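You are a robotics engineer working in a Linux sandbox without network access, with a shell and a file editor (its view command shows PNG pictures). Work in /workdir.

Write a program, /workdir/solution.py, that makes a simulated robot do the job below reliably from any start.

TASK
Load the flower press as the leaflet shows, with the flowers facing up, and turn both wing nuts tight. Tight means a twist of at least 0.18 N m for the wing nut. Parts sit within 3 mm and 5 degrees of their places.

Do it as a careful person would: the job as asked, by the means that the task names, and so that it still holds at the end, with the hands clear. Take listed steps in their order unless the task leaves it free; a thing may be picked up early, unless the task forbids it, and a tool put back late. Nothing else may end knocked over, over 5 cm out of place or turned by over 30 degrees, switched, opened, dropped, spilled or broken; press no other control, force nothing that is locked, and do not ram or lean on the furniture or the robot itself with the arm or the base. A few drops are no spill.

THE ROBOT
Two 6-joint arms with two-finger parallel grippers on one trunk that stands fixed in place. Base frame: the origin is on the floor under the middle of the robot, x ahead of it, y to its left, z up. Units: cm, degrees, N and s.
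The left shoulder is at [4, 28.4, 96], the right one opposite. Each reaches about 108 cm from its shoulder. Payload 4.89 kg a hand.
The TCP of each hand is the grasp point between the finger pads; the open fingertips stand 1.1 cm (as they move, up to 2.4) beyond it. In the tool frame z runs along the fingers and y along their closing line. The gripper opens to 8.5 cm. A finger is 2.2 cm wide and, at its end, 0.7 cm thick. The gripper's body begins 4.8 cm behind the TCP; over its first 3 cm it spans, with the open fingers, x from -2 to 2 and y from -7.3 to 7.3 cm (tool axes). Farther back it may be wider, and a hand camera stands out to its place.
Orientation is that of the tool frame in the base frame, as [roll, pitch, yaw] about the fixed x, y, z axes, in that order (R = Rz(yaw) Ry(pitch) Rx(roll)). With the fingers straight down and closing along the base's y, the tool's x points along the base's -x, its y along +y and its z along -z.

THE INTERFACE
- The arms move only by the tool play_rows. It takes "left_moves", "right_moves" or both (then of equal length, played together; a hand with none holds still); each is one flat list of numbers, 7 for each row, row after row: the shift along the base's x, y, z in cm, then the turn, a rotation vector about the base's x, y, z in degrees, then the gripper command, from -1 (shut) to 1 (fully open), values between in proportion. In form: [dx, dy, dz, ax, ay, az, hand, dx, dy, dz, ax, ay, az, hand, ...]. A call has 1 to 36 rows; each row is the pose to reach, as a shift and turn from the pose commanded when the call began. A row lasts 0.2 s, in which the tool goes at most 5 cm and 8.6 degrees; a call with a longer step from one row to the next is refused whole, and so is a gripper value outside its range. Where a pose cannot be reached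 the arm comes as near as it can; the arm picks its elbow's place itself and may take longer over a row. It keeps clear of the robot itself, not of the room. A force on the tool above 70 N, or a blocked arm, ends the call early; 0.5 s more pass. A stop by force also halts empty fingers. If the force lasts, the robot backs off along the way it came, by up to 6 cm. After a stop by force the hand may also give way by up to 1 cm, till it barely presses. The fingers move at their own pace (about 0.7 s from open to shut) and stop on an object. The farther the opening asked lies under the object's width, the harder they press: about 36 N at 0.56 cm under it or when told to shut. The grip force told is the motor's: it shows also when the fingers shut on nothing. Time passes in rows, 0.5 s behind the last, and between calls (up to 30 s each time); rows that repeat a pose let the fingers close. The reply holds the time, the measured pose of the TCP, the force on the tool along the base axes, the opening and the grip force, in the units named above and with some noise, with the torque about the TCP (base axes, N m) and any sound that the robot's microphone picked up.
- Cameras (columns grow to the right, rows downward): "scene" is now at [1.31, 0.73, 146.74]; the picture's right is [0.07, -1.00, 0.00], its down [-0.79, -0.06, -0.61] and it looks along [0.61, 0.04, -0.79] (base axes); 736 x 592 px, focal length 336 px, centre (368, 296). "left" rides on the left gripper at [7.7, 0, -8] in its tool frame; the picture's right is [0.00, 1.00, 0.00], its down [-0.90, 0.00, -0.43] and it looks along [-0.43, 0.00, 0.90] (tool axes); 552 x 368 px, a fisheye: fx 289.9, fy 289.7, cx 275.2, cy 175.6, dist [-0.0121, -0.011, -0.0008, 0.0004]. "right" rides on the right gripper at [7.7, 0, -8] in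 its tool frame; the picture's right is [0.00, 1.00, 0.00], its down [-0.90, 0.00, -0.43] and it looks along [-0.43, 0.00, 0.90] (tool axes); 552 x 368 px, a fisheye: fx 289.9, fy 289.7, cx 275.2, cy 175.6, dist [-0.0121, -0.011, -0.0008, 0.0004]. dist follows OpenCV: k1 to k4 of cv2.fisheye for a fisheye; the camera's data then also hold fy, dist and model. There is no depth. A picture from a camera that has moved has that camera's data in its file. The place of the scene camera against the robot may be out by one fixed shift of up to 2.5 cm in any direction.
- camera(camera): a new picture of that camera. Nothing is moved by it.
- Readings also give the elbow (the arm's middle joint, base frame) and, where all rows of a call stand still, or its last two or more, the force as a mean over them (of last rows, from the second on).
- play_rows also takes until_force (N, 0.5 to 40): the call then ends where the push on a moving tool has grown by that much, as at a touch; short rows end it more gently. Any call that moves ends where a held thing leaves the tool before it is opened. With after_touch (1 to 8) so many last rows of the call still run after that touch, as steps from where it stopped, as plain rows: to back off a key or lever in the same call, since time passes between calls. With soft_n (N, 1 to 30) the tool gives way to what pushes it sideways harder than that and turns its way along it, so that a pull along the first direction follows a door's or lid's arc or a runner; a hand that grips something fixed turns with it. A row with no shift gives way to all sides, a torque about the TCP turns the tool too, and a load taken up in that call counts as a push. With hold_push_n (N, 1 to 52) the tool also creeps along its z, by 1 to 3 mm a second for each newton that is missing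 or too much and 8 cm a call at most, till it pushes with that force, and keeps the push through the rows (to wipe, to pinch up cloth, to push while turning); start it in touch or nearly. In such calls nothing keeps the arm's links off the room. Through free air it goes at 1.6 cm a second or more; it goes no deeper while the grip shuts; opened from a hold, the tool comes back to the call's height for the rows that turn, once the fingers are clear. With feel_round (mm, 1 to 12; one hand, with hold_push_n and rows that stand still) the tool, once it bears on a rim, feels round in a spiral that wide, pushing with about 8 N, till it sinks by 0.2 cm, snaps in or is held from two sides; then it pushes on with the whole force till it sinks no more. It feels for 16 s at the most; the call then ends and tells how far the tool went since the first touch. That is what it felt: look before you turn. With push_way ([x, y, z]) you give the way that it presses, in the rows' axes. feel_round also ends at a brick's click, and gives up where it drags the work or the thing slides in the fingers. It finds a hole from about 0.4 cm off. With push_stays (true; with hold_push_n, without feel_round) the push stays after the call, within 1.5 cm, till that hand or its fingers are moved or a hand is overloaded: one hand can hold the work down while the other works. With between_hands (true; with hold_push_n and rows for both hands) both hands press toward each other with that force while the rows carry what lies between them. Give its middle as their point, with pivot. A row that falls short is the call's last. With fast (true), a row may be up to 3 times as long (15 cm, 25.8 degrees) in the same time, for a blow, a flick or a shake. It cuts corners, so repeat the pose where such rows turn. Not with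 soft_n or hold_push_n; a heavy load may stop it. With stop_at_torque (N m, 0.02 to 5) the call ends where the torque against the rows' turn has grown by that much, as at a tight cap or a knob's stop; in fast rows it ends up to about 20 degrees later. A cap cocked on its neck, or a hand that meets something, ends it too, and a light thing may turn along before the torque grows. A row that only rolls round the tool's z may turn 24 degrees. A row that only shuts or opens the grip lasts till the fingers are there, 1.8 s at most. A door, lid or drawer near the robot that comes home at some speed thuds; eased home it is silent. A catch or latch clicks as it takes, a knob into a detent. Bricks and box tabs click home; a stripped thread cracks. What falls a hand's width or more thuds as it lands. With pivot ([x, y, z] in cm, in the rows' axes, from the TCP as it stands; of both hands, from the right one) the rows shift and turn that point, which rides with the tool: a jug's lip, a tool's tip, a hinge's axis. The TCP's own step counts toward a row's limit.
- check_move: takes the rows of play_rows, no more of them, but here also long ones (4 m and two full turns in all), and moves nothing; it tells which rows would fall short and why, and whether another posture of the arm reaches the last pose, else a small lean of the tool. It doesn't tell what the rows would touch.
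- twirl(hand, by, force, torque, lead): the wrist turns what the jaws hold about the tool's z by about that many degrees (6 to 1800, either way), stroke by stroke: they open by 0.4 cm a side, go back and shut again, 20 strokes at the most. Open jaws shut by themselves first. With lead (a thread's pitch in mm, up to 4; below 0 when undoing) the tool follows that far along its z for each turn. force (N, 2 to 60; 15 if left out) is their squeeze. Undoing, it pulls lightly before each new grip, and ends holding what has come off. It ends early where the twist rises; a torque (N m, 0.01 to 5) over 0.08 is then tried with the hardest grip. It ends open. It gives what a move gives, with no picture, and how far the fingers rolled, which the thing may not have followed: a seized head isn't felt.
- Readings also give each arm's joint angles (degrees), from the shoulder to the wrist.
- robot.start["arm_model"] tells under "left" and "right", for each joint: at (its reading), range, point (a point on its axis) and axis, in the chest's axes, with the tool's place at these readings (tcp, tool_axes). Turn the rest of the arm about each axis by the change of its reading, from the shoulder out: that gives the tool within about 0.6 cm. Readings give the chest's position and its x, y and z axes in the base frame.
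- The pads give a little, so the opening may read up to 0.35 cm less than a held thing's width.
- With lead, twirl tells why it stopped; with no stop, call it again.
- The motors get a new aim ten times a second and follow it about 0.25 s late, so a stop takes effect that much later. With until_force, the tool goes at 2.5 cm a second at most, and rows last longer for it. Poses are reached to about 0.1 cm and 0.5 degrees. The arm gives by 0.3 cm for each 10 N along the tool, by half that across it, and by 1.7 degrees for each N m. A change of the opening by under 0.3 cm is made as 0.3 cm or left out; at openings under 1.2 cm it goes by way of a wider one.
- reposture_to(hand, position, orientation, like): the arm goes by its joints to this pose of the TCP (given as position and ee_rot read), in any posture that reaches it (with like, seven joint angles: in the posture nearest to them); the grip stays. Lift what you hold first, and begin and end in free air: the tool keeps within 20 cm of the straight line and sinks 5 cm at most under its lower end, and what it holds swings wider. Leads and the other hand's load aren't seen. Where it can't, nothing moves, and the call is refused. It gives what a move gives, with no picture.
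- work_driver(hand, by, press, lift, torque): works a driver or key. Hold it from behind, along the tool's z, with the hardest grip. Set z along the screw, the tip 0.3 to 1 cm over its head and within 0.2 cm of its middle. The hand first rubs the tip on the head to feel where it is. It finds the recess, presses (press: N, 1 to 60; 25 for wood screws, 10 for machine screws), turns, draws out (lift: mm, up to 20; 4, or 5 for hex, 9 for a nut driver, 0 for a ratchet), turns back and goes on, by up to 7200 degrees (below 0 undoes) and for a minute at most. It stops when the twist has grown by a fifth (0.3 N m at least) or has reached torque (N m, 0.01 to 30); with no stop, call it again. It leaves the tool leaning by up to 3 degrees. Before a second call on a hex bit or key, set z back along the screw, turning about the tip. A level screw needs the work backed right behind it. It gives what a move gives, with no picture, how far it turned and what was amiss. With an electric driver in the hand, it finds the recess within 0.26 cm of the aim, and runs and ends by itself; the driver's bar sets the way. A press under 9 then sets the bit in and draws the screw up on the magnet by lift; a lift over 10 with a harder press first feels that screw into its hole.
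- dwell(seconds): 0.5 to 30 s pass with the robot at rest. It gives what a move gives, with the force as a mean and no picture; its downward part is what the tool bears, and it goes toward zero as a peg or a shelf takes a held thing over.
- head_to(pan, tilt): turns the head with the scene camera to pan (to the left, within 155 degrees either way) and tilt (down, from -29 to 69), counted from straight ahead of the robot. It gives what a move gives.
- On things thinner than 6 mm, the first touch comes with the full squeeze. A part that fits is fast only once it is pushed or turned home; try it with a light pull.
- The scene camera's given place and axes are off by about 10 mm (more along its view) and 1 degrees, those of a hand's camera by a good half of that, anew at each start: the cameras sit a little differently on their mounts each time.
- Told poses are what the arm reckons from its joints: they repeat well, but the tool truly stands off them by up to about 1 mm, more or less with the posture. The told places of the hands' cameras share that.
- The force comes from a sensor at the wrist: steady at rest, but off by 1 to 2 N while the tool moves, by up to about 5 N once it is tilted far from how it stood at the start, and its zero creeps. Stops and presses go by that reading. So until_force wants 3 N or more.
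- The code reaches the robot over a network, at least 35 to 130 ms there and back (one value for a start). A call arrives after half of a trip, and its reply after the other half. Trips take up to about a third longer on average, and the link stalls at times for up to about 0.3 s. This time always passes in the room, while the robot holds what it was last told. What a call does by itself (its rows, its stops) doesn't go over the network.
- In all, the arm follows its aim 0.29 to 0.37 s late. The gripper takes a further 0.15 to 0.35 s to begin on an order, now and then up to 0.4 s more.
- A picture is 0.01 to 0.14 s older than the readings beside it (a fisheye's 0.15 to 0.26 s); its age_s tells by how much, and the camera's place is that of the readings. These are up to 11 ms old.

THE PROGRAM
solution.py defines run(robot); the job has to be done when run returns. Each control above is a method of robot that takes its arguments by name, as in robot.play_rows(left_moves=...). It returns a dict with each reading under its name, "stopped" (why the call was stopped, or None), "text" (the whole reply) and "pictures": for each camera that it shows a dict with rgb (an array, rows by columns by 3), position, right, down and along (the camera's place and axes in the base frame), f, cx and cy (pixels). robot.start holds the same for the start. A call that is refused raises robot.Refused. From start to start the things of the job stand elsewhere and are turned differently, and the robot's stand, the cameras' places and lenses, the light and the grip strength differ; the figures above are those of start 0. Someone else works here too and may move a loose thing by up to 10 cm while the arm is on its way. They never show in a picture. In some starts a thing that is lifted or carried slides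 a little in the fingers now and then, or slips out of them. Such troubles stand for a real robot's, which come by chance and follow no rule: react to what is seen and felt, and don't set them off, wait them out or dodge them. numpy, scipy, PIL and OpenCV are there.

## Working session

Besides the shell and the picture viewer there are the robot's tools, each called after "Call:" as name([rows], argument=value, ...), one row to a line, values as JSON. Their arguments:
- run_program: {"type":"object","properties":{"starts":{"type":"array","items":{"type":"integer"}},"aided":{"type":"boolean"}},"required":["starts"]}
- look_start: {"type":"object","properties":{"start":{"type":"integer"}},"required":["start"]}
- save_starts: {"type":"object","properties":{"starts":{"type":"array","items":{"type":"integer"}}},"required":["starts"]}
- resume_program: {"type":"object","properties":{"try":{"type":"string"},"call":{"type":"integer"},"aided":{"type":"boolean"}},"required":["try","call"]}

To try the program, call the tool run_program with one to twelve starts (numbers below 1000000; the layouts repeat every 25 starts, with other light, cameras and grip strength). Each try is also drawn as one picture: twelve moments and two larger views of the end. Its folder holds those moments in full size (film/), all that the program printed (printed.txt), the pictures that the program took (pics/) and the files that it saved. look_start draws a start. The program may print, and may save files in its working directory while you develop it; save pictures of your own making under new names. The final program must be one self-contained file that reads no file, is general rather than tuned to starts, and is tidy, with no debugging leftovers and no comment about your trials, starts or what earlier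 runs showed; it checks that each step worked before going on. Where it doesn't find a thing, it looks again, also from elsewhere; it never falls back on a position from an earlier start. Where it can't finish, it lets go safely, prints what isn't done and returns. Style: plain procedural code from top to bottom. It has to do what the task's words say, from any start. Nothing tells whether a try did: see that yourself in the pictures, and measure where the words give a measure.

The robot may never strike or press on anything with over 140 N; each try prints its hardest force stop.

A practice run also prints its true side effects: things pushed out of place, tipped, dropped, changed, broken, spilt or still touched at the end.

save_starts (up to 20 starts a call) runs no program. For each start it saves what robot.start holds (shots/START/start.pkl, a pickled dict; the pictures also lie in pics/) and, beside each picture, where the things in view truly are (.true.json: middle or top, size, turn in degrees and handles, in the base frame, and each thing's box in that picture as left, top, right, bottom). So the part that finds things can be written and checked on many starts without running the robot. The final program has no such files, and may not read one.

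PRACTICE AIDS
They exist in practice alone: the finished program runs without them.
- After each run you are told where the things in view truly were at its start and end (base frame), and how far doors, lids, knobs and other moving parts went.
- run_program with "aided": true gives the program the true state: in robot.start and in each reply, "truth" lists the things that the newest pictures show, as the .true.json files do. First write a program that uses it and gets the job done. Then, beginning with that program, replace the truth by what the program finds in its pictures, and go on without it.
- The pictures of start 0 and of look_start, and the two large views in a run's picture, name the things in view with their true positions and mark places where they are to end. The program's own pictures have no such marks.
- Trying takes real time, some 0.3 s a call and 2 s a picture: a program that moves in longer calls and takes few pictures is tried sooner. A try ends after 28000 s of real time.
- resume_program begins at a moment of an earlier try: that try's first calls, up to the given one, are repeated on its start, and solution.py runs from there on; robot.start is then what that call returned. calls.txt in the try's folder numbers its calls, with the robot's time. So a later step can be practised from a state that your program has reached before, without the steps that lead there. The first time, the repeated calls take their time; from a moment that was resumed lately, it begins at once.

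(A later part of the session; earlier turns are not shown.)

```bash
cd /workdir && sed -n 1051,1570p final.py
```

```text
    for card in sorted(W.loose, key=discomfort)[:4]:
        centre, views = place(card.pose), []
        heading = yaw_ahead(hand, centre)
        for yaw, tilt, height in ((140, -22, 17), (90, 14, 20), (45, -24, 24), (0, 18, 17), (0, -20, 15),
                                  (-45, 0, 22), (-90, -24, 16), (-140, 12, 22)):
            with suppress(Trouble):
                views.append(look_at(hand, centre, height, heading + yaw + np.array([0, 20, -20]), FULL_OPEN,
                                     ahead=18, tilts=(tilt, 0)))
        for enough in (2, 3, 6):
            seen = cards_seen(hand, views, centre)
            if len({id(view) for view, _, _ in seen}) < enough:
                break
            used = adjust(hand, seen)
        else:
            return min(one.pose[2, 3] for one in used) - RAIL[2]
    raise Trouble(f"the {hand} camera could not be calibrated")


def survey():
    """Finds the board, the base and the layers, and calibrates both hand cameras on them."""
    W.loose, W.obstacles = [], [box(np.eye(4), (400, 400, W.top + 26))]
    find_cards()
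    lay_out_board()
    W.top = np.mean([calibrate(hand) for hand in HANDS])
    lay_out_board()
    return True


# ---------------------------------------------------------------- taking and placing

def holding(hand, width, tolerance=0.3):
    return abs(opening(hand) - width) < tolerance and W.reply[hand + "_gripper_force"] > 4


def underside(thing):
    return carried(thing.pose, shape_of(thing.kind))[:, 2].min()


def room_at(points, thing):
    """How far each point is from all that stands higher than a thing lies, up to 5 cm."""
    standing = [(pose, half) for pose, half in things_on_board(but=thing)
                if pose[2, 3] + np.abs(pose[2, :3]) @ half > underside(thing) + 0.3]
    return np.minimum(gaps(points, standing), 5) if standing else np.full(len(points), 5.0)


def grip_cost(hand, thing, grasp, spread, rise=7.0):
    """How hard a grasp is for the arm, how tight for the open fingers, and whether it has failed before."""
    cost = strain_at(hand, grasp, rise)
    if np.isinf(cost):
        return cost
    room = room_at(np.vstack([carried(grasp @ shift(-Z * back), fingers(spread)) for back in (0, 1.5, 3)]), thing).min()
    failed = sum(norm(place(grasp) - place(one)) < 1 and norm(turn_of(inv(one) @ grasp)) < 12 for one in W.missed)
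    return cost + 3 * failed + 3 * max(0, 0.7 - room) if room > 0.15 else np.inf


def take(hand, thing, grasp, spread, width, approach=Z):
    """Comes in on a thing along a direction, feeling for what it lies on; grips it, checks that and lifts it."""
    W.spread = spread
    W.missed.append(grasp)
    travel(hand, shift(approach * 3) @ grasp, spread)
    settle(hand, shift(approach * 1.5) @ grasp)
    advance, clear = (tip(width) - tip(spread)) * -(grasp[:3, 2] @ approach), 0.0
    if move(hand, shift(-approach * (advance + 0.2)) @ grasp, step=0.15, until_force=4):
        clear = max(0.0, (place(measured(hand)) - place(grasp)) @ approach + advance + 0.02)
        if clear > advance + 0.8:
            raise Trouble(f"the fingers met something on the way to the {thing.kind}")
    if clear and thing.kind == "washer":
        # Only tips that bear on the ground catch so low a rim; one that is caught askew would shoot out of a hard grip.
        lift(hand, -0.1)
        set_opening(hand, width - 0.15)
        if not -0.06 < opening(hand) - width < 0.015:
            raise Trouble("the fingers did not catch the washer's rim")
    else:
        settle(hand, shift(approach * clear) @ grasp)
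    set_opening(hand, max(0.0, width - 0.8))
    if not holding(hand, width):
        raise Trouble(f"the fingers did not get hold of the {thing.kind}")
    W.missed = []
    short = place(inv(measured(hand)) @ grasp) * (1, 0, 1)
    thing.grip, thing.width, W.held = shift(short) @ inv(grasp) @ thing.pose, width, thing
    forget(thing)
    lift(hand, 3)
    if not holding(hand, width):
        raise Trouble(f"the {thing.kind} has slipped out")


def let_go(hand, retreat=Z * 4):
    """Opens the hand and draws it back; what it held is a loose part again."""
    if W.held is not None:
        W.held.pose = measured(hand) @ W.held.grip
        W.loose.append(W.held)
        W.held, W.let_go_at = None, swing_and_yaw(measured(hand))[1]
        survey_obstacles()
    set_opening(hand, max(W.spread, W.width[hand]))
    move(hand, shift(retreat) @ W.aim[hand])


def lower_onto(hand, goal, floor):
    """Lowers the held thing to its goal, or till the fingertips are just over the floor beside it."""
    pose = goal @ inv(W.held.grip)
    lowest = carried(pose, fingers(opening(hand)))[:, 2].min()
    if move(hand, shift(Z * max(0.03, floor + 0.12 - lowest)) @ pose, step=0.3, until_force=8):
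        lift(hand, 0.1)


def free_places(kind, attitudes, but=None):
    """Clear places on the board for a part in the given attitudes, cheap where they are near the press's front."""
    wanted = np.array([np.clip(carried(inv(W.board), place(W.base))[0], -8, 8), -8, 0])
    spots = carried(W.board, list(product(np.arange(-33, 34, 3), np.arange(-12, 13, 3), [0])))
    clear = gaps(spots, things_on_board(but))
    places = []
    for spot, room in zip(spots[clear > 3.5], clear[clear > 3.5]):
        cost = norm(carried(inv(W.board), spot) - wanted) / 12 + max(0, 7 - room) / 3
        places += [(cost, shift(spot - Z * carried(attitude, shape_of(kind))[:, 2].min()) @ attitude)
                   for attitude in attitudes]
    return sorted(places, key=lambda option: option[0])


def best_place(hand, thing, grip, places, spread):
    """The cheapest of the places that the hand can bring a thing to with a grip; a nut has to be taken up there again."""
    best = np.inf, None
    for cost, pose in places:
        there = SimpleNamespace(kind=thing.kind, pose=pose)
        if cost < best[0]:
            cost += grip_cost(hand, there, pose @ inv(grip), spread, 5)
        if cost < best[0] and thing.kind in ORDER and room_at(carried(pose, shape_of(thing.kind)), there).min() < 1:
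            continue
        if cost < best[0] and thing.kind == "nut":
            there.pose = level(place(pose), yaw_of(pose)) if tilt_of(pose) < 45 else pose
            cost += min(10, cheapest(hub_grasps(there) if tilt_of(pose) < 45 else wing_grasps(there))[0] / 2)
        best = cheapest([best, (cost, pose)])
    return best


def empty_racks(but=None):
    return [rack @ twist(Z * way) for rack, way in product(W.racks, (0, 180))
            if all(norm(place(rack) - place(card.pose)) > 7.5 for card in loose(*ORDER) if card is not but)]


def set_down(hand, goal=None, retreat=Z * 4):
    """Puts the held thing down at a goal, else on a free place; a layer rather on an empty rack."""
    thing = W.held
    if goal is None:
        attitude = np.eye(4) if thing.kind in ORDER else axes(measured(hand) @ thing.grip)
        if thing.kind == "nut" and tilt_of(attitude) > 45:
            attitude = min((twist(X * 90) @ twist(Z * 19 * side) for side in SIDES),
                           key=lambda lying: tilt_of(lying @ inv(thing.grip)))
        attitudes = [twist(Z * yaw) @ attitude for yaw in range(0, 360, 30)]
        places = [(-3, rack) for rack in empty_racks() if thing.kind in ORDER] + free_places(thing.kind, attitudes)
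        _, goal = best_place(hand, thing, thing.grip, places, W.spread)
        if goal is None:
            raise Trouble(f"there is no place to put the {thing.kind} down")
    travel(hand, shift(Z * 2) @ goal @ inv(thing.grip))
    settle(hand, shift(Z * 1.2) @ goal @ inv(thing.grip))
    lower_onto(hand, goal, W.top)
    let_go(hand, retreat)


def press_flat(hand, point):
    """Pushes a part that hangs cocked down to a point, with room for a bolt between the fingers; True if it goes."""
    gap = 1.0
    _, pose = cheapest((strain_at(hand, pose) + wrist_cost(hand, pose), pose)
                       for pose in (shift(point + Z * tip(gap)) @ down(yaw) for yaw in range(0, 360, 30)))
    travel(hand, shift(Z * 3) @ pose, gap)
    settle(hand, shift(Z * 2) @ pose)
    move(hand, shift(-Z * 0.3) @ pose, step=0.15, until_force=12)
    left = measured(hand)[2, 3] - pose[2, 3]
    lift(hand, 4)
    return abs(left) < 0.25


def misses_at(thing):
    return sum(norm((place(grasp) - place(thing.pose))[:2]) < 3 + size_of(thing.kind)[0] / 2 for grasp in W.missed)


def holds_for_shoving(thing, way, heap):
    """Where the fingertips can work on a part to slide it one way: cost, their place, and whether they bear on it."""
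    size = size_of(thing.kind)
    middle = carried(thing.pose, Z * size[2] / 2)
    if heap is not None:
        ahead = (heap - heap.mean(0)) @ way
        end = heap[ahead > ahead.max() - 1.2].mean(0) + 0.5 * way
        return [(-6 * ahead.max(), end * (1, 1, 0) + Z * max(W.top + 0.2, heap[:, 2].min()), False)]
    if thing.kind == "nut":
        return [(out, (middle + out * way) * (1, 1, 0) + Z * (underside(thing) + 0.3), False) for out in (0, 0.7)]
    holds = [(3 + out, middle + out * way - Z * 0.5, True) for out in (0.3, 0.75)
             if thing.kind == "washer" or tilt_of(thing.pose) < 8]
    if thing.kind in ORDER:
        rear = carried(thing.pose, -np.rint(way @ thing.pose[:3, :3]) * size * (0.5, 0.5, 0))
        holds += [(0, (rear - 1.6 * way) * (1, 1, 0) + Z * max(W.top + 0.15, rear[2] - 0.6), False)]
    return holds


def plan_shoving(thing, heap):
    """The best way to slide a part to more room on the board: cost, hand, pose, opening, bearing on it or not, direction."""
    points, plans = carried(thing.pose, shape_of(thing.kind)) if heap is None else heap, []
    heading = yaw_of(thing.pose if thing.kind in ORDER else W.base)
    for way in carried(twist(Z * heading), ring(4 if thing.kind in ORDER else 12)):
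        rooms = np.array([room_at(points + far * way, thing) for far in (1, 2.5, 4)])
        astray = gaps(points + 5 * way, [box(W.board @ shift(-Y * 2), (*BOARD - (14, 10), 20))]).mean()
        to_press = gaps(points + 5 * way, [box(W.base, BASE)]).clip(0, 5).mean()
        cost = 2 * astray - rooms.min(1).sum() - 2 * rooms.mean() - 5 * to_press
        for (extra, spot, bearing), hand, yaw in product(holds_for_shoving(thing, way, heap), HANDS, range(0, 360, 30)):
            pose = shift(spot + Z * tip(0.0)) @ down(heading + yaw)
            along, across, _ = np.abs((points - spot) @ pose[:3, :3]).T
            spread = min(FULL_OPEN, 0.8 + 2 * across[along < 1.5].max(initial=0)) * (thing.kind == "nut")
            tried = sum(norm(place(one) - place(pose)) < 0.6 for one in W.missed)
            ease = grip_cost(hand, thing, pose, spread, 4) + grip_cost(hand, thing, shift(5 * way) @ pose, spread, 4) / 2
            plans.append((cost + extra + ease + 3 * tried + spread, hand, pose, spread, bearing, way))
    return cheapest(plans)


def shove(thing, heap=None):
    """Slides a part that can't be taken where it lies, gently, as the board would slide too.

    A nut is pinched and lifted a little for that; of two in a heap, the one at its end.
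    """
    cost, hand, pose, spread, bearing, way = plan_shoving(thing, heap)
    if np.isinf(cost):
        give_up_on(thing)
        raise Trouble(f"the {thing.kind} is out of reach")
    W.missed.append(pose)
    highest = carried(thing.pose, shape_of(thing.kind))[:, 2].max()
    travel(hand, shift(Z * (highest + tip(0.0) + 1.5 - pose[2, 3])) @ pose, spread)
    if move(hand, pose, step=0.2, until_force=4):
        lift(hand, -0.1 if bearing else 0.1)
    set_opening(hand, 0.0)
    rise = 0.6 * (thing.kind == "nut")
    lift(hand, rise)
    move(hand, shift(5 * way) @ W.aim[hand], step=0.4, until_force=5)
    lift(hand, -0.7 * rise, step=0.2)
    thing.pose = shift((place(W.aim[hand]) - place(pose)) * (0.8, 0.8, 0)) @ thing.pose
    set_opening(hand, spread)
    lift(hand, 4)
    return False


# ---------------------------------------------------------------- aiming at the press

def measure_base(hand, view):
    """Updates the base's pose from a picture; if it has been moved, finds it and says so."""
    pose, share = base_near(view, W.base)
    off = norm((place(pose) - place(W.base))[:2])
    W.astray = share < (0.5 if off < 0.25 else 0.7)
    moved = W.astray or off > 0.5
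    if not W.astray:
        note_base(pose)
    elif W.held is not None and W.held.kind in ORDER:
        raise Trouble("the press is not at its place")
    else:
        search_base(hand)
    return moved


def sight_base(hand):
    """Measures the base from close above, across its length so that a held layer leaves its ends in sight."""
    for _ in range(3):
        yaws = sorted(yaw_of(W.base) + np.array([90, -90]), key=lambda yaw: -cosd(yaw - swing_and_yaw(W.aim[hand])[1]))
        view = look_at(hand, place(W.base) + Z * BASE[2], 17, yaws, ahead=13)
        if not measure_base(hand, view):
            return view
    raise Trouble("the press does not stay in its place")


def check_grip(view):
    """Measures where the held thing sits now; it may have slid or swung between the pads."""
    thing = W.held
    if not holding(view.hand, thing.width):
        raise Trouble(f"the {thing.kind} has slipped out")
    if thing.kind == "nut":
        pose, share = nut_in_hand(view, view.tool @ thing.grip)
    elif thing.kind == "washer":
        pose, share = best_fit([view], [view.tool @ thing.grip @ shift(X * slide) for slide in (0, 0.4, -0.4)],
                               washer_outline, (0.5, 0.05, 0.02, 0.05, 0.3, 0.01), reaches=(0.3, 0.2, 0.1), needed=16)
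    else:
        pads = Z * (tip(thing.width) - 0.3)
        guesses = [view.tool @ shift(pads + X * slide) @ twist(Y * pitch) @ shift(-pads) @ thing.grip for pitch, slide in
                   ((0, 0), (5, 0), (-5, 0), (0, 0.5), (0, -0.5), (11, 0), (-11, 0), (18, 0), (-18, 0))]
        pose, share = best_fit([view], guesses, card_outline(thing.kind), (0.5, 0.2, 0.3, 0.1, 4, 1),
                               reaches=(0.4, 0.25, 0.12))
    if share > 0.6:
        thing.grip = inv(view.tool) @ pose
    elif thing.kind in ORDER:
        raise Trouble(f"the held {thing.kind} layer can't be made out")


def line_up(hand, seat):
    """Brings the held thing to a pose given in the base's frame, after a fresh look at both."""
    check_grip(sight_base(hand))
    over = W.base @ seat @ inv(W.held.grip)
    travel(hand, shift(Z * 1.5) @ over)
    settle(hand, over)


def tries_round(step):
    """Offsets to try one after the other: none, twice, then rings around."""
    return np.vstack([np.zeros((2, 3)), step * ring(4)[[0, 2, 1, 3]], 1.8 * step * ring(8)[1::2]])


# ---------------------------------------------------------------- the layers

CARD_SPREAD = 7.2


def roll_of(card):
    """How far a layer leans sideways, where that is too far for fingers square to it; else 0."""
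    roll = np.degrees(np.arctan2(card.pose[2, 1], card.pose[2, 2]))
    return roll if abs(roll) > 9 else 0.0


def unrolled(card):
    """In a layer's frame, the frame that is level across it and lies at the height of its lower edge."""
    roll, (_, width, thick) = roll_of(card), size_of(card.kind)
    return shift(Z * thick / 2) @ twist(-X * roll) @ shift(-Z * (width * abs(sind(roll)) + thick * cosd(roll)) / 2)


def card_grip(card, yaw, tilt=0.0, lean=0.0, offset=0.0):
    """The tool's pose in a layer's frame for a grip across its width, as deep as the board allows."""
    room = (card.pose @ unrolled(card))[2, 3] - W.top + 0.05 - 1.1 * abs(sind(tilt)) - 3.4 * abs(sind(lean))
    depth = min(0.75 - size_of(card.kind)[2], room)
    grip = level(-Z * depth, yaw) @ shift(X * (offset - 1.0)) @ down(0, tilt, lean) @ shift(-Z * tip(BLOTTER[1]))
    return unrolled(card) @ grip


def on_rack(card):
    return tilt_of(card.pose) < 2.5 and any(
        abs(off[0]) < 3 and abs(off[1]) < 1.5 and abs(off[2]) < 0.25
        for off in (carried(inv(rack), place(card.pose)) for rack in W.racks))


def on_stack(card):
    """Whether a layer has both its holes on the bolts and is too far down to be taken alone."""
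    off = inv(W.base) @ card.pose
    return norm(place(off)[:2]) < 0.6 and abs(off[1, 0]) < sind(3) and abs(off[2, 3] - stack_height()) < 0.6


def plan_direct(card):
    """The best way to carry a layer straight onto the bolts: cost, hand, grip and the way round.

    A blotter that lies flat is pinched best with the corners of tilted fingers.
    """
    best = np.inf, None, None, None
    liked = 0 if on_rack(card) or card.kind == "plate" else 16
    for offset, tilt, hand, yaw in product((0, -2.5, 2.5, -5, 5), (0, -8, 8, -16, 16), HANDS, (0, 180)):
        grip = card_grip(card, yaw, tilt, 0, offset)
        cost = abs(abs(tilt) - liked) / 6 + abs(offset) + 0.3 * (hand != W.worker)
        if cost < best[0]:
            cost += grip_cost(hand, card, card.pose @ grip, CARD_SPREAD)
            for way in (0, 180):
                there = strain_at(hand, W.base @ level(Z * stack_height(), way) @ grip, 9)
                best = cheapest([best, (cost + there + (way != W.way), hand, grip, way)])
    return best


def plan_staging(card):
    """The best way to bring a far or leaning layer to an empty rack first: cost, hand, grip and its pose there."""
    racks = [(plan_direct(SimpleNamespace(kind=card.kind, pose=rack))[0], rack) for rack in empty_racks(but=card)]
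    best = np.inf, None, None, None
    for lean, offset, tilt, hand, yaw in product((0, -5, 5), (0, -3, -5, 4, 7), (0, -10, 10, -20, 20, -27), HANDS, (0, 180)):
        grip = card_grip(card, yaw, tilt, lean, offset)
        cost = 4 + abs(tilt) / 12 + abs(lean) / 3 + abs(offset) / 4
        cost += grip_cost(hand, card, card.pose @ grip, CARD_SPREAD, 4) if cost < best[0] else np.inf
        for onward, rack in racks:
            if cost + onward < best[0]:
                goal = rack @ inv(unrolled(card))
                best = cheapest([best, (cost + onward + strain_at(hand, goal @ grip), hand, grip, goal)])
    return best


def note_card(card, view, pose):
    """Takes over a measured pose, keeping the layer's way round."""
    pose = pose @ twist(Z * 180 * (pose[:3, 0] @ card.pose[:3, 0] < 0))
    card.pose, card.lost = pose if tilt_of(pose) > 2.5 else level(place(pose), yaw_of(pose)), False
    card.overturned = card.kind != "plain" and blank(view, pose, size_of(card.kind))
    survey_obstacles()


def fit_card(view, card, guesses):
    """A layer's pose near the guesses, however it leans, and the share of its outline seen; none if of another kind."""
    outline = card_outline(card.kind)
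    pose, share = best_fit([view], guesses, outline, (2, 2, 0.5, 0.5, 2, 5))
    if share < 0.9 or not on_rack(SimpleNamespace(pose=pose)):
        leaning = [guess @ twist(lean) for lean in (0 * X, 10 * Y, -10 * Y, 14 * X, -14 * X) for guess in (pose, guesses[0])]
        pose, share = best_fit([view], leaning, outline, (2, 2, 1.5, 8, 8, 5), reaches=(0.8, 0.5, 0.3, 0.2, 0.12), needed=90)
    return pose, share * (kind_of(view, pose, size_of(card.kind)) == card.kind)


def spot_card(card, view, centre, radius, enough=0.85):
    """Looks through a picture for a layer, wherever it may lie; True if it is there."""
    known = [one.pose for one in loose(*ORDER) if one is not card]
    known += [W.base @ shift(Z * (stack_height() - BLOTTER[2]))] * (W.stack[-1:] == [card.kind])
    best = None, 0.0
    for height in (1.4, 0.4, 2.7, 4.0, 5.5):
        for guess in find_oblongs(view, centre * (1, 1, 0) + Z * (W.top + height), radius, BLOTTER, least=2.2):
            if best[1] < 0.9 and kind_of(view, guess, BLOTTER) == card.kind:
                pose, share = fit_card(view, card, [guess @ shift(X * along) for along in (0, 0.9, -0.9)])
                if all(norm(place(pose) - place(one)) > 1.5 or abs(pose[:3, 0] @ one[:3, 1]) > 0.2 for one in known):
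                    best = max(best, (pose, share), key=lambda found: found[1])
    if best[1] > enough:
        note_card(card, view, best[0])
    return best[1] > enough


def search_card(card):
    """Looks for a layer that is not where it was, first nearby from several sides and then all over the board."""
    targets = [place(card.pose)] * 3 + list(carried(W.board, list(product((0, -24, 24), (-6, 6), [0]))))
    for count, target in enumerate(targets):
        hand = nearer_hand(target)
        with suppress(Trouble):
            view = look_at(hand, target, 30, yaws_from(hand) + 60, FULL_OPEN)
            if spot_card(card, view, target, 22, 0.85 if count < 2 else 0.72):
                return
    raise Trouble(f"the {card.kind} layer is not in sight")


def sight_card(hand, card, grasp):
    """Measures a layer from close above; True if it lies where and as it was thought to."""
    before, overturned = card.pose, card.overturned
    yaws = swing_and_yaw(grasp)[1] + np.array([0, 30, -30, 180, 90, -90])
    view = look_at(hand, place(card.pose), 19, yaws, FULL_OPEN, ahead=22)
    pose, share = fit_card(view, card, [card.pose @ shift(aside) for aside in tries_round(0.7)[1:6]])
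    if share > (0.85 if on_rack(card) else 0.7):
        note_card(card, view, pose)
        off = inv(before) @ card.pose
        return norm(place(off)) < 1.5 and norm(turn_of(off)) < 8 and card.overturned == overturned
    card.lost = not spot_card(card, view, place(card.pose), 12)
    return False


def thread_card(hand, way):
    """Puts the held layer's holes over the bolts and lets it down onto the stack."""
    for aside in tries_round(0.13)[:6]:
        line_up(hand, level(aside + Z * (BOLT_TOP + 0.5), way))
        grip, over = W.held.grip, W.aim[hand]
        if not lift(hand, -1.5, step=0.1, until_force=10):
            check_grip(look(hand))
            if abs(turn_of(inv(grip) @ W.held.grip)[1]) < 2.5:
                W.held.grip = grip
                lower_onto(hand, shift(Z * (stack_height() - BOLT_TOP - 0.5)) @ over @ grip, W.top + stack_height())
                W.spread = 6.8
                let_go(hand, Z * 6)
                return
        move(hand, shift(Z * 3) @ over, step=1.0)
    raise Trouble("the layer's holes miss the bolts")


def confirm_card(hand, card, way):
    """Checks from above that the layer lies flat on the stack, and counts it as loaded."""
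    seat = level(Z * stack_height(), way)
    view = look_at(hand, place(W.base @ seat), 19, None, FULL_OPEN, ahead=22)
    W.stack.append(card.kind)
    try:
        if measure_base(hand, view):
            view = look_at(hand, place(W.base @ seat), 19, None, FULL_OPEN, ahead=22)
        pose, share = fit([view], W.base @ seat, card_outline(card.kind), (1, 1, 0.5, 0.5, 2, 3), (0.25, 0.2, 0.12))
        off = inv(W.base @ seat) @ pose
        if share < 0.6 or norm(place(off)[:2]) > 0.35 or abs(off[2, 3]) > 0.5 or tilt_of(off) > 2.5:
            raise Trouble(f"the {card.kind} layer does not lie on the stack")
    except Trouble:
        W.stack.pop()
        card.lost = True
        raise
    W.way = way
    forget(card)


def plan_handover(giver, card):
    """Where to hold a layer on edge between the arms: cost, its pose with the other face up, and the taker's grip."""
    back = shift(Z * size_of(card.kind)[2]) @ twist(X * 180)
    side, held_at = W.arm[giver].side, carried(inv(card.grip), Z * tip(BLOTTER[1]))[0]
    aloft = SimpleNamespace(kind=card.kind, pose=shift(Z * 200))
    plans = []
    for ahead, high, heading, spin, yaw in product((48, 56), (30, 38), (-30, 30), range(0, 360, 45), (0, 180)):
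        pose = level((ahead, 0, W.top + high), heading) @ twist(-X * 90 * side) @ twist(Z * spin)
        grip = card_grip(aloft, yaw, offset=1 + cosd(yaw) * (held_at - np.copysign(4.5, held_at)))
        poses = ((giver, pose @ inv(card.grip)), (other(giver), pose @ back @ grip))
        cost = sum(strain(hand, at @ shift(-Z * away)) + wrist_cost(hand, at) for hand, at in poses for away in (0, 10))
        plans.append((cost, pose, back, grip))
    return cheapest(plans)


def turn_over(giver):
    """Hands the held layer to the other hand, which takes it from its other face and lays it on a rack."""
    card, taker = W.held, other(giver)
    check_grip(look(giver))
    cost, pose, back, grip = plan_handover(giver, card)
    if np.isinf(cost):
        raise Trouble("the hands can't meet")
    travel(giver, pose @ inv(card.grip))
    settle(giver, pose @ inv(card.grip))
    grasp = pose @ back @ grip
    play(taker, route(taker, grasp @ shift(-Z * 10), CARD_SPREAD), CARD_SPREAD)
    try:
        settle(taker, grasp @ shift(-Z * 2.5))
        if not move(taker, grasp, step=0.3, until_force=6):
            set_opening(taker, BLOTTER[1] - 0.8)
        if holding(taker, BLOTTER[1]):
            W.worker, card.grip = taker, inv(grip)
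    finally:
        idle = other(W.worker)
        set_opening(idle, CARD_SPREAD)
        move(idle, W.aim[idle] @ shift(-Z * 10), step=2)
    card.lost = True
    set_down(W.worker)


def load_layer(kind):
    """One go at bringing a layer of a kind onto the stack; False if it only got nearer."""
    for card in loose(kind):
        if card.lost:
            search_card(card)
        if on_stack(card):
            top = carried(W.base, Z * (stack_height() + size_of(kind)[2]))
            card.lost = not press_flat(nearer_hand(top), top)
            if not card.lost:
                W.stack.append(kind)
                forget(card)
                survey_obstacles()
            return not card.lost
```

```bash
cd /workdir && sed -n 1571,2093p final.py
```

```text
    cards = [card for card in loose(kind) if not on_rack(card)] or loose(kind)
    plans = [(*plan_direct(card), card, True) for card in cards if not roll_of(card) and not card.overturned]
    if not plans or cheapest(plans)[0] > 4:
        plans += [(*plan_staging(card), card, False) for card in cards]
    cost, hand, grip, goal, card, direct = cheapest(plans)
    if np.isinf(cost) or abs(roll_of(card)) > 26 or (misses_at(card) % 3 == 2 and not on_rack(card)):
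        card.lost = True
        return shove(card)
    if not sight_card(hand, card, card.pose @ grip):
        return False
    roll = abs(roll_of(card))
    take(hand, card, card.pose @ grip, CARD_SPREAD, BLOTTER[1] * cosd(roll) + size_of(kind)[2] * sind(roll))
    if direct:
        thread_card(hand, goal)
        confirm_card(hand, card, goal)
    elif card.overturned and not roll:
        turn_over(hand)
    else:
        set_down(hand, goal)
    return direct


# ---------------------------------------------------------------- the washers

WASHER_SPREAD, WASHER_FLATS = 3.0, 2.05


def small_spots(view, spots_in, centre):
    """Where a picture shows small parts: on top of the press, and on or beside the board around a point."""
    eye, stack = place(view.pose), box(W.base, (*PLATE[:2], stack_height()))
    on_press = spots_in(view, carried(W.base, Z * (stack_height() + 0.4)), 12)
    on_board = spots_in(view, centre * (1, 1, 0) + Z * (W.top + 0.7), 24)
    return ([spot for spot in on_press if all(np.abs(carried(inv(W.base), spot)[:2]) < PLATE[:2] / 2 + 0.3)]
            + [spot for spot in on_board if all(np.abs(carried(inv(W.board), spot)[:2]) < BOARD / 2 + (8, 3.5))
               and not screened(eye, spot - eye, [stack])])


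def note_small(view, centre):
    """Adds the washers and nuts that a picture shows around a point, unless they are known or already fitted."""
    for kind, spots_in, fitted in (("washer", washer_spots, W.washers), ("nut", nut_spots, W.nuts)):
        for spot in small_spots(view, spots_in, centre):
            taken = [bolt(side, BOLT_TOP) for side in fitted] + [place(one.pose) for one in loose(kind)]
            sight = (spot - place(view.pose)) / norm(spot - place(view.pose))
            if all(norm(np.cross(point - spot, sight)) > 2.5 for point in taken):
                W.loose.append(SimpleNamespace(kind=kind, pose=shift(spot - Z * size_of(kind)[2] / 2), lost=False, hand=None))
    survey_obstacles()


def doubts(thing):
    """How often a closer look has found nothing fit to take at a thing's place."""
    return sum(norm((place(thing.pose) - dud)[:2]) < 2 for dud in W.duds)


def find_small(kind, left):
    """A loose washer or nut; looks where one was lost, then over the board till it knows of all that are left."""
    lost = [place(thing.pose) for thing in loose(kind) if thing.lost]
    W.loose = [thing for thing in W.loose if not (thing.lost and thing.kind == kind)]
    spots = [(14, -8, 0), (-14, -8, 0), (0, 10, 0), (28, 8, 0), (-28, 8, 0), (28, -12, 0), (-28, -12, 0)]
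    for count, target in enumerate(lost + list(carried(W.board, spots)), -len(lost)):
        if count >= 0 and any(doubts(thing) < 3 for thing in loose(kind)) and (len(loose(kind)) >= left or count > 2):
            break
        hand = nearer_hand(target)
        with suppress(Trouble):
            note_small(look_at(hand, target, 28, yaws_from(hand) + 45, FULL_OPEN), target)
    if not loose(kind):
        raise Trouble(f"no loose {kind} is in sight")
    return min(loose(kind), key=lambda thing: 100 * doubts(thing) + norm(place(thing.pose) - place(W.aim[W.worker])))


def give_up_on(thing):
    """A thing is not at its place: it has to be searched for."""
    W.duds.append(place(thing.pose))
    thing.lost = True
    return False


def sight_washer(hand, washer, yaw):
    """Measures a washer from two sides, however it leans; False if it is not near its place."""
    views = look_round(hand, place(washer.pose), yaw, (90, 0))
    centre = pinpoint(views, washer_spots, place(washer.pose))
    guesses = [washer.pose] + ([] if centre is None else [shift(centre)])
    guesses += [shift(place(guesses[-1]) + Z * 0.3) @ twist(28 * way) for way in ring(6)]
    for view in views:
        view.covers = [box(W.base, BASE - 0.2), box(W.base, (*PLATE[:2], stack_height() - 0.4))]
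    pose, share = best_fit(views, guesses, washer_outline, (1, 1, 1, 20, 20, 0.01), reaches=(0.4, 0.25, 0.12))
    if share < 0.7:
        return give_up_on(washer)
    washer.pose = pose if tilt_of(pose) > 11 else shift(place(pose))
    survey_obstacles()
    return True


def washer_grip(tilt):
    """The tool's pose in a washer's frame for a grip across it; tilted fingers take it with their lower corner."""
    corner = np.clip(tilt / 20, -1, 1)
    return shift(Z * (0.12 * abs(corner) - 0.42)) @ down(0, tilt) @ shift((-1.1 * corner, 0, -tip(WASHER_FLATS)))


def on_peg(washer):
    return 0.5 < washer.pose[2, 3] - W.top < 1.2 and tilt_of(washer.pose) < 1


def plan_washer(washer, side):
    """The best way to bring a washer onto a bolt: cost, hand, the grip's heading and tilt, the heading at the bolt.

    Fingers that point back let the camera see the washer from above, and only tilted ones can pinch one that lies flat.
    The rim holds best at every 45 degrees from where it was last held; each miss moves that on by a third.
    """
    def cost_here(yaw):
        grasp = washer.pose @ twist(Z * yaw) @ washer_grip(tilt)
        return grip_cost(hand, washer, grasp, WASHER_SPREAD, 4) + wrist_cost(hand, grasp) + 8 * abs(grasp[2, 1])

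    best = np.inf, None, None, None, None
    seat = W.base @ shift((side * BOLT_X, 0, stack_height()))
    first = yaw_of(W.board) + 22.5 if on_peg(washer) else W.let_go_at + 15 * misses_at(washer)
    yaws = first - yaw_of(washer.pose) + np.arange(0, 360, 45)
    tilts = (-35, -45, -26, 0, 26) if on_peg(washer) else (-45, -33, -55, -22, 33, 45)
    for (rank, tilt), hand in product(enumerate(tilts), HANDS):
        cost = rank + 0.3 * (hand != W.worker)
        if cost < best[0]:
            here = cheapest((cost_here(yaw), yaw) for yaw in yaws)
            there = cheapest((strain_at(hand, seat @ twist(Z * yaw) @ washer_grip(tilt)) + abs(cosd(yaw)), yaw)
                             for yaw in range(0, 360, 30))
            best = cheapest([best, (cost + here[0] + there[0], hand, here[1], tilt, there[1])])
    return best


def thread_washer(hand, side, yaw):
    """Lets the held washer down over a bolt; where it meets the bolt's end, the hand feels round for the hole."""
    def threaded():
        return (measured(hand) @ W.held.grip)[2, 3] < W.top + BOLT_TOP - 0.27

    for aside in tries_round(0.2)[:6]:
        line_up(hand, level(aside + (side * BOLT_X, 0, BOLT_TOP + 0.4), yaw))
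        tips = carried(W.aim[hand], fingers(WASHER_FLATS))[:, 2].min()
        if lift(hand, W.top + stack_height() + 0.06 - tips, step=0.06, until_force=4) and not threaded():
            play(hand, [W.aim[hand]], rest=1, hold_push_n=4, feel_round=3, push_way=[0, 0, -1])
        if threaded() or not holding(hand, WASHER_FLATS):
            let_go(hand)
            return
        lift(hand, 2.5, step=1.0)
    raise Trouble("the washer misses the bolt")


def fit_washer(side):
    """One go at putting a washer on a bolt; False if it has to be tried again."""
    washer = find_small("washer", 2 - len(W.washers))
    cost, hand, yaw, _, _ = plan_washer(washer, side)
    if np.isinf(cost):
        hand, yaw = nearer_hand(place(washer.pose)), 0
    if not sight_washer(hand, washer, yaw):
        return False
    if norm((place(washer.pose) - bolt(side, 0))[:2]) > 0.45:
        cost, hand, yaw, tilt, yaw_there = plan_washer(washer, side)
        if on_peg(washer):
            W.pegs.append(place(washer.pose) * (1, 1, 0) + Z * W.top)
        if np.isinf(cost) or (not on_peg(washer) and (cost > 8 or misses_at(washer) % 5 == 4)):
            return shove(washer)
        washer.pose = washer.pose @ twist(Z * yaw)
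        take(hand, washer, washer.pose @ washer_grip(tilt), WASHER_SPREAD, WASHER_FLATS)
        thread_washer(hand, side, yaw_there)
        washer.pose = shift(bolt(side, stack_height()))
        if not sight_washer(hand, washer, swing_and_yaw(W.aim[hand])[1] - 90):
            return False
    off = place(washer.pose) - bolt(side, stack_height())
    if norm(off[:2]) > 0.45:
        return False
    if abs(off[2]) > 0.3 or tilt_of(washer.pose) > 16:
        press_flat(hand, bolt(side, stack_height() + WASHER[2]))
        washer.pose = shift(bolt(side, stack_height()))
        return False
    W.washers.append(side)
    forget(washer)
    return True


# ---------------------------------------------------------------- the wing nuts

WING_SPREAD, HUB_SPREAD, CLEAR_OF_WINGS = 2.0, 3.0, 4.8


def sight_nut(hand, nut):
    """Measures how a nut stands or lies from three sides, and what is near it; False if it is not free at its place."""
    near = carried(nut.pose, Z * 0.8)
    views = look_round(hand, near, yaw_ahead(hand, near), (-110, 110, 0))
    centre = pinpoint(views, nut_spots, near)
    if centre is None:
        return give_up_on(nut)
    pose, share = nut_pose(views, centre)
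    if share < 0.65:
        heap = brass_round(views, centre)
        if len(heap) > 150 and doubts(nut):
            # Brass is there, but not as one free nut: it touches the other one or lies partly hidden.
            nut.pose = pose
            shove(nut, heap)
        return give_up_on(nut)
    nut.pose = pose
    if abs(underside(nut) - W.top) < 0.3:
        nut.pose = shift(Z * (W.top - underside(nut))) @ pose
    for view in views:
        note_small(view, centre)
    return True


def nut_in_hand(view, guess):
    """The held nut's pose and how well it matches; it can only have slid along the pads."""
    windows = nut_windows([view], carried(guess, Z * 0.8))
    slides = [shift(view.tool[:3, 0] * slide) @ guess for slide in np.arange(-0.8, 0.81, 0.04)]
    return max(((pose, nut_overlap(windows, pose)) for pose in slides), key=lambda found: found[1])


def wing_frame(wing):
    """A frame in the middle of a wing, with x toward its tip and z into its face; the nut's y is up."""
    along, across = np.array([0.447 * wing, 0, 0.894]), np.array([0.894 * wing, 0, -0.447])
    frame = shift(1.7 * along + 0.615 * across)
    frame[:3, :3] = np.array([along, np.cross(-Y, along), -Y]).T
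    return frame


def over_floor(grasp, floor):
    """The grasp drawn back along the fingers as far as keeps their tips off the floor, and how far that is."""
    lowest = min(carried(grasp, fingers(width))[:, 2].min() for width in (WING_WIDTH, WING_SPREAD))
    back = max(0.0, (floor + 0.06 - lowest) / -grasp[2, 2])
    return grasp @ shift(-Z * back), back


def wing_grasps(nut):
    """Grasps of a lying nut by a wing's edges, slanted so that it can be stood up: cost, hand and grasp."""
    plans = [(np.inf, None, None)]
    for slant, wing in product((20, 25, 15), SIDES):
        corner = nut.pose @ wing_frame(wing) @ shift((-0.6, 0, 0.25))
        grasp, back = over_floor(corner @ twist(-Y * slant) @ shift((1.1, 0, -tip(WING_WIDTH))), underside(nut))
        cost = abs(slant - 20) / 5 + 3 * back
        plans += [(cost + grip_cost(hand, nut, grasp, WING_SPREAD), hand, grasp) for hand in HANDS if back < 0.5]
    return plans


def hub_grasp(nut, yaw, tilt=0.0):
    """The tool's pose for a grip from above on two flats of a standing nut's hub."""
    return nut.pose @ shift(Z * (0.28 + abs(sind(tilt)))) @ down(yaw, tilt) @ shift(-Z * tip(HUB_FLATS))


def hub_grasps(nut):
    """Grasps of a standing nut's hub beside the wings: cost, hand and the heading against the wings."""
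    return [(grip_cost(hand, nut, hub_grasp(nut, yaw), HUB_SPREAD) + wrist_cost(hand, hub_grasp(nut, yaw)), hand, yaw)
            for hand, yaw in product(HANDS, (-22.5, 22.5, 157.5, 202.5))]


def plan_standing(nut):
    """The best way to take a lying nut and set it on its hub: cost, hand, grasp and goal."""
    best = np.inf, None, None, None
    places = free_places("nut", [twist(Z * yaw) @ twist(X * 22) for yaw in range(0, 360, 30)], but=nut)
    for cost, hand, grasp in sorted(wing_grasps(nut), key=lambda plan: plan[0]):
        cost += hand != W.worker
        if cost < best[0] - 0.5:
            there, goal = best_place(hand, nut, inv(grasp) @ nut.pose, places, WING_SPREAD)
            best = cheapest([best, (cost + there, hand, grasp, goal)])
    return best


def plan_shifting(nut):
    """The best way to take a nut from above, to bring it to a freer place: cost, hand, grasp, opening, width."""
    plans = []
    for hand, wing, yaw, tilt in product(HANDS, SIDES, (0, 180), (0, -12, 12)):
        if tilt_of(nut.pose) < 15:
            grasp, spread, width = hub_grasp(nut, yaw + 22.5 * wing, tilt), HUB_SPREAD, HUB_FLATS
        else:
            middle = nut.pose @ wing_frame(wing)
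            grasp = level(place(middle), yaw_of(middle)) @ shift((0.6, 0, -0.45)) @ down(yaw, tilt) @ shift(-Z * tip(WING_WIDTH))
            grasp, spread, width = over_floor(grasp, underside(nut))[0], WING_SPREAD, WING_WIDTH
            grasp = grasp if middle[2, 3] > carried(grasp, Z * tip(WING_WIDTH))[2] else None
        if grasp is not None:
            cost = abs(tilt) / 6 + (hand != W.worker) + max(0, 1 + underside(nut) - carried(nut.pose, (1.3 * wing, 0, 1.2))[2])
            plans.append((cost + grip_cost(hand, nut, grasp, spread, 4), hand, grasp, spread, width))
    return cheapest(plans + [(np.inf,) + (None,) * 4])


def plan_turning(hand, side):
    """The easiest half turn, and a little more, for a hand over a bolt: cost and the heading at its end."""
    poses = [shift(bolt(side, BOLT_TOP + 2.6)) @ down(yaw) for yaw in range(0, 360, 10)]
    costs = np.array([strain_at(hand, pose) + wrist_cost(hand, pose) for pose in poses] * 2)
    wrists = [np.nan if posture(hand, pose) is None else posture(hand, pose)[0][5] for pose in poses] * 2
    return cheapest((costs[low:low + 21].max() if np.abs(np.diff(wrists[low:low + 21])).max() < 90 else np.inf, 10 * low)
                    for low in range(36))


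def plan_threading(nut, side):
    """The best way to bring a standing nut to a bolt: cost, hand and the grasp's heading against the wings."""
    there = {hand: plan_turning(hand, side)[0] + (hand != W.worker) for hand in HANDS}
    return cheapest((cost + there[hand], hand, yaw) for cost, hand, yaw in hub_grasps(nut))


def turn_about(hand, axis, angle, lead=0.0, **options):
    """Turns the hand about a vertical axis, sinking by the lead for each clockwise turn."""
    steps = np.linspace(0, angle, int(abs(angle) / (24 if "fast" in options else 8)) + 2)[1:]
    return play(hand, [shift(Z * lead * step / 360) @ about(axis, step) @ W.aim[hand] for step in steps], **options)


def upward_force(hand):
    play(hand, [W.aim[hand]], rest=2)
    return W.reply[hand + "_force"][2]


def ease_off(hand):
    """Lets the arm stand where it is without pushing or pulling."""
    move(hand, shift(Z * (measured(hand)[2, 3] - W.aim[hand][2, 3])) @ W.aim[hand])


def thread_nut(hand, side, yaw):
    """Sets the held nut on a bolt and turns it till a light pull shows that the thread has caught."""
    low = plan_turning(hand, side)[1]
    for aside in tries_round(0.2):
        line_up(hand, level(aside + (side * BOLT_X, 0, BOLT_TOP + 0.5), low + 185 - yaw - yaw_of(W.base)))
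        free = upward_force(hand)
        if lift(hand, -1.1, step=0.1, until_force=4):
            axis = place(measured(hand) @ W.held.grip)
            turn_about(hand, axis, -185, hold_push_n=5)
            ease_off(hand)
            lift(hand, 0.35, step=0.1)
            if upward_force(hand) < free - 1.8:
                lift(hand, -0.35, step=0.1)
                wings = yaw_of(measured(hand) @ W.held.grip) - yaw_of(W.base)
                W.nuts[side] = SimpleNamespace(hand=hand, wings=wings, turned=185.0)
                W.base = shift((axis - bolt(side, 0)) * (0.5, 0.5, 0)) @ W.base
                W.held, W.spread = None, CLEAR_OF_WINGS
                let_go(hand, Z * 2)
                survey_obstacles()
                return
        lift(hand, 2.5, step=1.0)
    raise Trouble("the nut's thread does not catch")


def start_nut(side):
    """One go at getting a nut onto a bolt's thread; False if it only got nearer."""
    nut = find_small("nut", 2 - len(W.nuts))
    hand = nut.hand or nearer_hand(place(nut.pose))
    if not sight_nut(hand, nut):
        return False
    standing = tilt_of(nut.pose) < 15
    plan = plan_threading(nut, side) if standing else plan_standing(nut)
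    if plan[0] > 9:
        plan = cheapest([plan, plan_shifting(nut)])
    if plan[0] > 12 or 15 < tilt_of(nut.pose) < 45 or misses_at(nut) % 4 == 3:
        return shove(nut)
    nut.hand = plan[1]
    if nut.hand != hand:
        return False
    if len(plan) == 5:
        take(hand, nut, *plan[2:])
        set_down(hand)
    elif not standing:
        grasp, goal = plan[2:]
        take(hand, nut, grasp, WING_SPREAD, WING_WIDTH, approach=-grasp[:3, 2])
        set_down(hand, goal, retreat=Z * 0.7 - 2.5 * (goal @ inv(nut.grip))[:3, 2])
        nut.pose = shift(place(goal) * (1, 1, 0) + Z * W.top)
    else:
        take(hand, nut, hub_grasp(nut, plan[2]), HUB_SPREAD, HUB_FLATS)
        thread_nut(hand, side, plan[2])
        return True
    return False


def nut_height(side):
    """How high a fitted nut stands over the board, by the turns it has had."""
    return max(BOLT_TOP - 0.1 - PITCH * W.nuts[side].turned / 360, stack_height() + WASHER[2])


def fitted_nut_in(view, side):
    """The pose of the nut on a bolt, and how well a picture matches it."""
    seat = bolt(side, nut_height(side))
    windows = nut_windows([view], seat + Z * 0.8)
    guess = max((level(seat, yaw) for yaw in range(0, 180, 10)), key=lambda pose: nut_overlap(windows, pose))
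    return refine_nut(windows, guess, (0.15, 0.15, 0, 0, 0, 8))


def sight_wings(side):
    """Measures the press and the heading of a fitted nut's wings; False if no nut is on that bolt."""
    nut = W.nuts[side]
    pose, share = fitted_nut_in(sight_base(nut.hand), side)
    if share < 0.6:
        pose, share = fitted_nut_in(look_at(nut.hand, bolt(side, BOLT_TOP), 15, None, FULL_OPEN, ahead=24), side)
    if share > 0.6:
        nut.wings = yaw_of(pose) - yaw_of(W.base)
    return share > 0.15


def pinch_wings(side, low):
    """Grips a fitted nut by the faces of its wings, as far back as the turning range allows; gives the room to turn."""
    nut = W.nuts[side]
    room = 15 + (yaw_of(W.base) + nut.wings - low - 15) % 180
    pose = shift(bolt(side, nut_height(side) + HUB_HEIGHT + 0.2 + tip(WING_THICK))) @ down(low + room)
    if norm(place(pose) - place(W.aim[nut.hand])) > 3:
        travel(nut.hand, shift(Z * 3) @ pose, CLEAR_OF_WINGS)
        settle(nut.hand, shift(Z * 2) @ pose)
    else:
        turn_about(nut.hand, place(W.aim[nut.hand]), (low + room - swing_and_yaw(W.aim[nut.hand])[1] + 60) % 360 - 60, fast=True)
    if move(nut.hand, pose, step=0.4, until_force=6):
        raise Trouble("the fingers met something at the nut")
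    free = W.reply[nut.hand + "_ft_torque"][2]
    set_opening(nut.hand, 0.0)
    if not holding(nut.hand, WING_THICK + 0.2, 0.35):
        raise Trouble("the fingers did not get hold of the wings")
    return room, free


def turn_nut(side, angle, **options):
    """Turns a pinched nut clockwise and keeps count; True if its twist ended that early."""
    nut = W.nuts[side]
    before = swing_and_yaw(measured(nut.hand))[1]
    try:
        return turn_about(nut.hand, place(W.aim[nut.hand]), -angle, PITCH, **options)
    finally:
        turned = (before - swing_and_yaw(measured(nut.hand))[1] + 60) % 360 - 60
        nut.wings, nut.turned = nut.wings - turned, nut.turned + turned


def run_down(side):
    """Turns a nut down its thread, half a turn at a time, till it bears on its washer."""
    hand = W.nuts[side].hand
    low = plan_turning(hand, side)[1]
    for _ in range(14):
        room, _ = pinch_wings(side, low)
        stopped = turn_nut(side, room, stop_at_torque=0.1)
        set_opening(hand, CLEAR_OF_WINGS)
        if stopped:
            lift(hand, 4)
            return True
    raise Trouble("the nut does not come down on its washer")


def fit_nut(side):
    """One go at getting a nut onto a bolt and down its thread; False if it only got nearer."""
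    if side not in W.nuts and not start_nut(side):
        return False
    if sight_wings(side):
        return run_down(side)
    del W.nuts[side]
    raise Trouble("the nut is not on its bolt")


def tighten(side):
    """Turns a nut in small steps, pressing the press down so that it can't turn along; True once the twist is reached."""
    hand, twists = W.nuts[side].hand, [0.0]
    sight_wings(side)
    room, free = pinch_wings(side, plan_turning(hand, side)[1])
    play(hand, [W.aim[hand]], rest=6, hold_push_n=20)
    while room > 0 and max(twists) < TIGHT and opening(hand) < 0.85:
        step = 8 if 0 < twists[-1] < 0.12 else 5
        turn_nut(side, step, rest=4, hold_push_n=20)
        twists.append(W.reply[hand + "_ft_torque"][2] - free)
        room -= step
    ease_off(hand)
    set_opening(hand, CLEAR_OF_WINGS)
    lift(hand, 4)
    return max(twists) > TIGHT * (0.75 if room > 0 else 1)


# ---------------------------------------------------------------- the job

def begin(robot):
    W.robot, W.reply = robot, robot.start
    W.arm = {hand: learn_arm(hand) for hand in HANDS}
    W.aim = {hand: measured(hand) for hand in HANDS}
    W.width = {hand: FULL_OPEN for hand in HANDS}
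    W.mount = {hand: np.zeros(6) for hand in HANDS}
    W.worker, W.held, W.spread = "right", None, FULL_OPEN
    W.top, W.base, W.astray = 75.0, None, False
    W.loose, W.racks, W.pegs = [], [], []
    W.stack, W.way, W.washers, W.nuts = [], 0, [], {}
    W.missed, W.duds, W.let_go_at = [], [], 0.0


def recover():
    """After a step has gone wrong: puts down what is still held and takes the hand clear."""
    hand, thing = W.worker, W.held
    if thing is not None and holding(hand, thing.width):
        with suppress(Trouble):
            lift(hand, 4)
        with suppress(Trouble):
            set_down(hand)
    if W.held is not None and holding(hand, thing.width):
        with suppress(Trouble):
            lift(hand, W.top - carried(W.aim[hand], load(hand))[:, 2].min(), step=0.5, until_force=5)
    if W.held is not None:
        thing.lost = True
        thing.grip = inv(measured(hand)) @ level(place(measured(hand)) * (1, 1, 0) + Z * W.top, yaw_of(measured(hand) @ thing.grip))
    with suppress(Trouble):
        ease_off(hand)
        let_go(hand, Z * np.clip(W.top + 12 - W.aim[hand][2, 3], 0, 4))
        if W.astray:
            search_base(hand)


def persist(goes, step, *arguments):
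    """Repeats a step till it says that it is done."""
    reason = "it got no further"
    for _ in range(goes):
        try:
            if step(*arguments):
                return
        except Trouble as trouble:
            reason = str(trouble)
            print("Trying again:", reason)
            recover()
    raise Trouble(reason)


def run(robot):
    begin(robot)
    steps = [("finding the kit", 3, survey)]
    steps += [(f"loading layer {count} ({kind})", 20, load_layer, kind) for count, kind in enumerate(ORDER, 1)]
    steps += [("fitting a washer", 30, fit_washer, side) for side in SIDES]
    steps += [("screwing a nut on", 30, fit_nut, side) for side in SIDES]
    steps += [("tightening a nut", 10, tighten, side) for side in (1, -1, 1)]
    try:
        while steps:
            persist(*steps[0][1:])
            steps.pop(0)
    except Trouble as trouble:
        print(f"Stopped: {trouble}. Not done: {', '.join(step[0] for step in steps)}.")
    for hand in HANDS:
        with suppress(Trouble):
            park(hand)
```

```bash
cd /workdir && cat leaf.py lf.sh; ls shots | wc -l; ls shots; ls shots/0 shots/0/pics; cat src/z_run.py | head -80
```

```text
from cam0 import *
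ims=[]
for s in range(25):
    st=pickle.load(open(f'shots/{s}/start.pkl','rb')); th={}
    for c in ['scene','left','right']:
        for t in json.load(open(f'shots/{s}/pics/000_{c}.true.json'))['things']: th[t['name']]=t
    t=th['pink flower blotter']; a=np.radians(t['yaw']); ex=np.array([np.cos(a),np.sin(a),0]); ey=np.array([-np.sin(a),np.cos(a),0])
    yw=th['press plate']['yaw']; a=np.radians(yw); ex=np.array([np.cos(a),np.sin(a),0]); ey=np.array([-np.sin(a),np.cos(a),0])
    B=np.array(t['centre'])+26.5*ex+4.1*ey; B[2]=74.2
    v=view(st['pictures']['scene'])
    up=np.array([0,0,0.876])+0.482*ey
    P=B+8*ex+19.85*ey+np.arange(-22,22,0.125)[None,:,None]*ex+np.arange(31,-1,-0.125)[:,None,None]*up
    o=np.nan_to_num(sample(v,P)).clip(0,255).astype(np.uint8)[:,:,::-1].copy(); cv2.putText(o,str(s),(2,14),0,0.5,(0,255,0),1); ims.append(o)
cv2.imwrite('m.png',np.vstack([np.hstack(ims[i:i+5]) for i in range(0,25,5)]))
#!/bin/bash
# lf.sh run start lines : tail of compact log
awk '/MODE/{p=1} p' runs/$1_start$2/log.txt | grep -v "find_small\|recovered\|spot_card [a-z]* False\|fit_base\|check_grip\|-> False at\|nut_in_hand" | sed 's/; the commanded pose is now the measured one//; s/np.float64//g' | awk -v n=${3:-30} -v k=${4:-1} '/DROP|flipped/{c++; at[c]=NR} {l[NR]=$0} END{for(i=at[c-k+1];i<at[c-k+1]+n&&i<=NR;i++)print l[i]}' | cut -c1-140
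31
0
1
10
11
12
13
14
15
16
17
18
19
2
20
21
22
23
24
25
26
27
28
29
3
4
5
50
6
7
8
9
shots/0:
pics
start.pkl

shots/0/pics:
000_left.json
000_left.png
000_left.true.json
000_right.json
000_right.png
000_right.true.json
000_scene.json
000_scene.png
000_scene.true.json
# ---------------------------------------------------------------- the job

def begin(robot):
    W.robot, W.reply = robot, robot.start
    W.arm = {hand: learn_arm(hand) for hand in HANDS}
    W.aim = {hand: measured(hand) for hand in HANDS}
    W.width = {hand: FULL_OPEN for hand in HANDS}
    W.mount = {hand: np.zeros(6) for hand in HANDS}
    W.worker, W.held, W.spread = "right", None, FULL_OPEN
    W.top, W.base, W.astray = 75.0, None, False
    W.loose, W.racks, W.pegs = [], [], []
    W.stack, W.way, W.washers, W.nuts = [], 0, [], {}
    W.missed, W.duds, W.let_go_at = [], [], 0.0


def recover():
    """After a step has gone wrong: puts down what is still held and takes the hand clear."""
    hand, thing = W.worker, W.held
    if thing is not None and holding(hand, thing.width):
        with suppress(Trouble):
            lift(hand, 4)
        with suppress(Trouble):
            set_down(hand)
    if W.held is not None and holding(hand, thing.width):
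        with suppress(Trouble):
            lift(hand, W.top - carried(W.aim[hand], load(hand))[:, 2].min(), step=0.5, until_force=5)
    if W.held is not None:
        thing.lost = True
        thing.grip = inv(measured(hand)) @ level(place(measured(hand)) * (1, 1, 0) + Z * W.top, yaw_of(measured(hand) @ thing.grip))
    with suppress(Trouble):
        ease_off(hand)
        let_go(hand, Z * np.clip(W.top + 12 - W.aim[hand][2, 3], 0, 4))
        if W.astray:
            search_base(hand)


def persist(goes, step, *arguments):
    """Repeats a step till it says that it is done."""
    reason = "it got no further"
    for _ in range(goes):
        try:
            if step(*arguments):
                return
        except Trouble as trouble:
            reason = str(trouble)
            print("Trying again:", reason)
            recover()
    raise Trouble(reason)


def run(robot):
    begin(robot)
    steps = [("finding the kit", 3, survey)]
    steps += [(f"loading layer {count} ({kind})", 20, load_layer, kind) for count, kind in enumerate(ORDER, 1)]
    steps += [("fitting a washer", 30, fit_washer, side) for side in SIDES]
    steps += [("screwing a nut on", 30, fit_nut, side) for side in SIDES]
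    steps += [("tightening a nut", 10, tighten, side) for side in (1, -1, 1)]
    try:
        while steps:
            persist(*steps[0][1:])
            steps.pop(0)
    except Trouble as trouble:
        print(f"Stopped: {trouble}. Not done: {', '.join(step[0] for step in steps)}.")
    for hand in HANDS:
        with suppress(Trouble):
            park(hand)
```

```bash
cd /workdir && python leaf.py && echo ok
```

```text
ok
```

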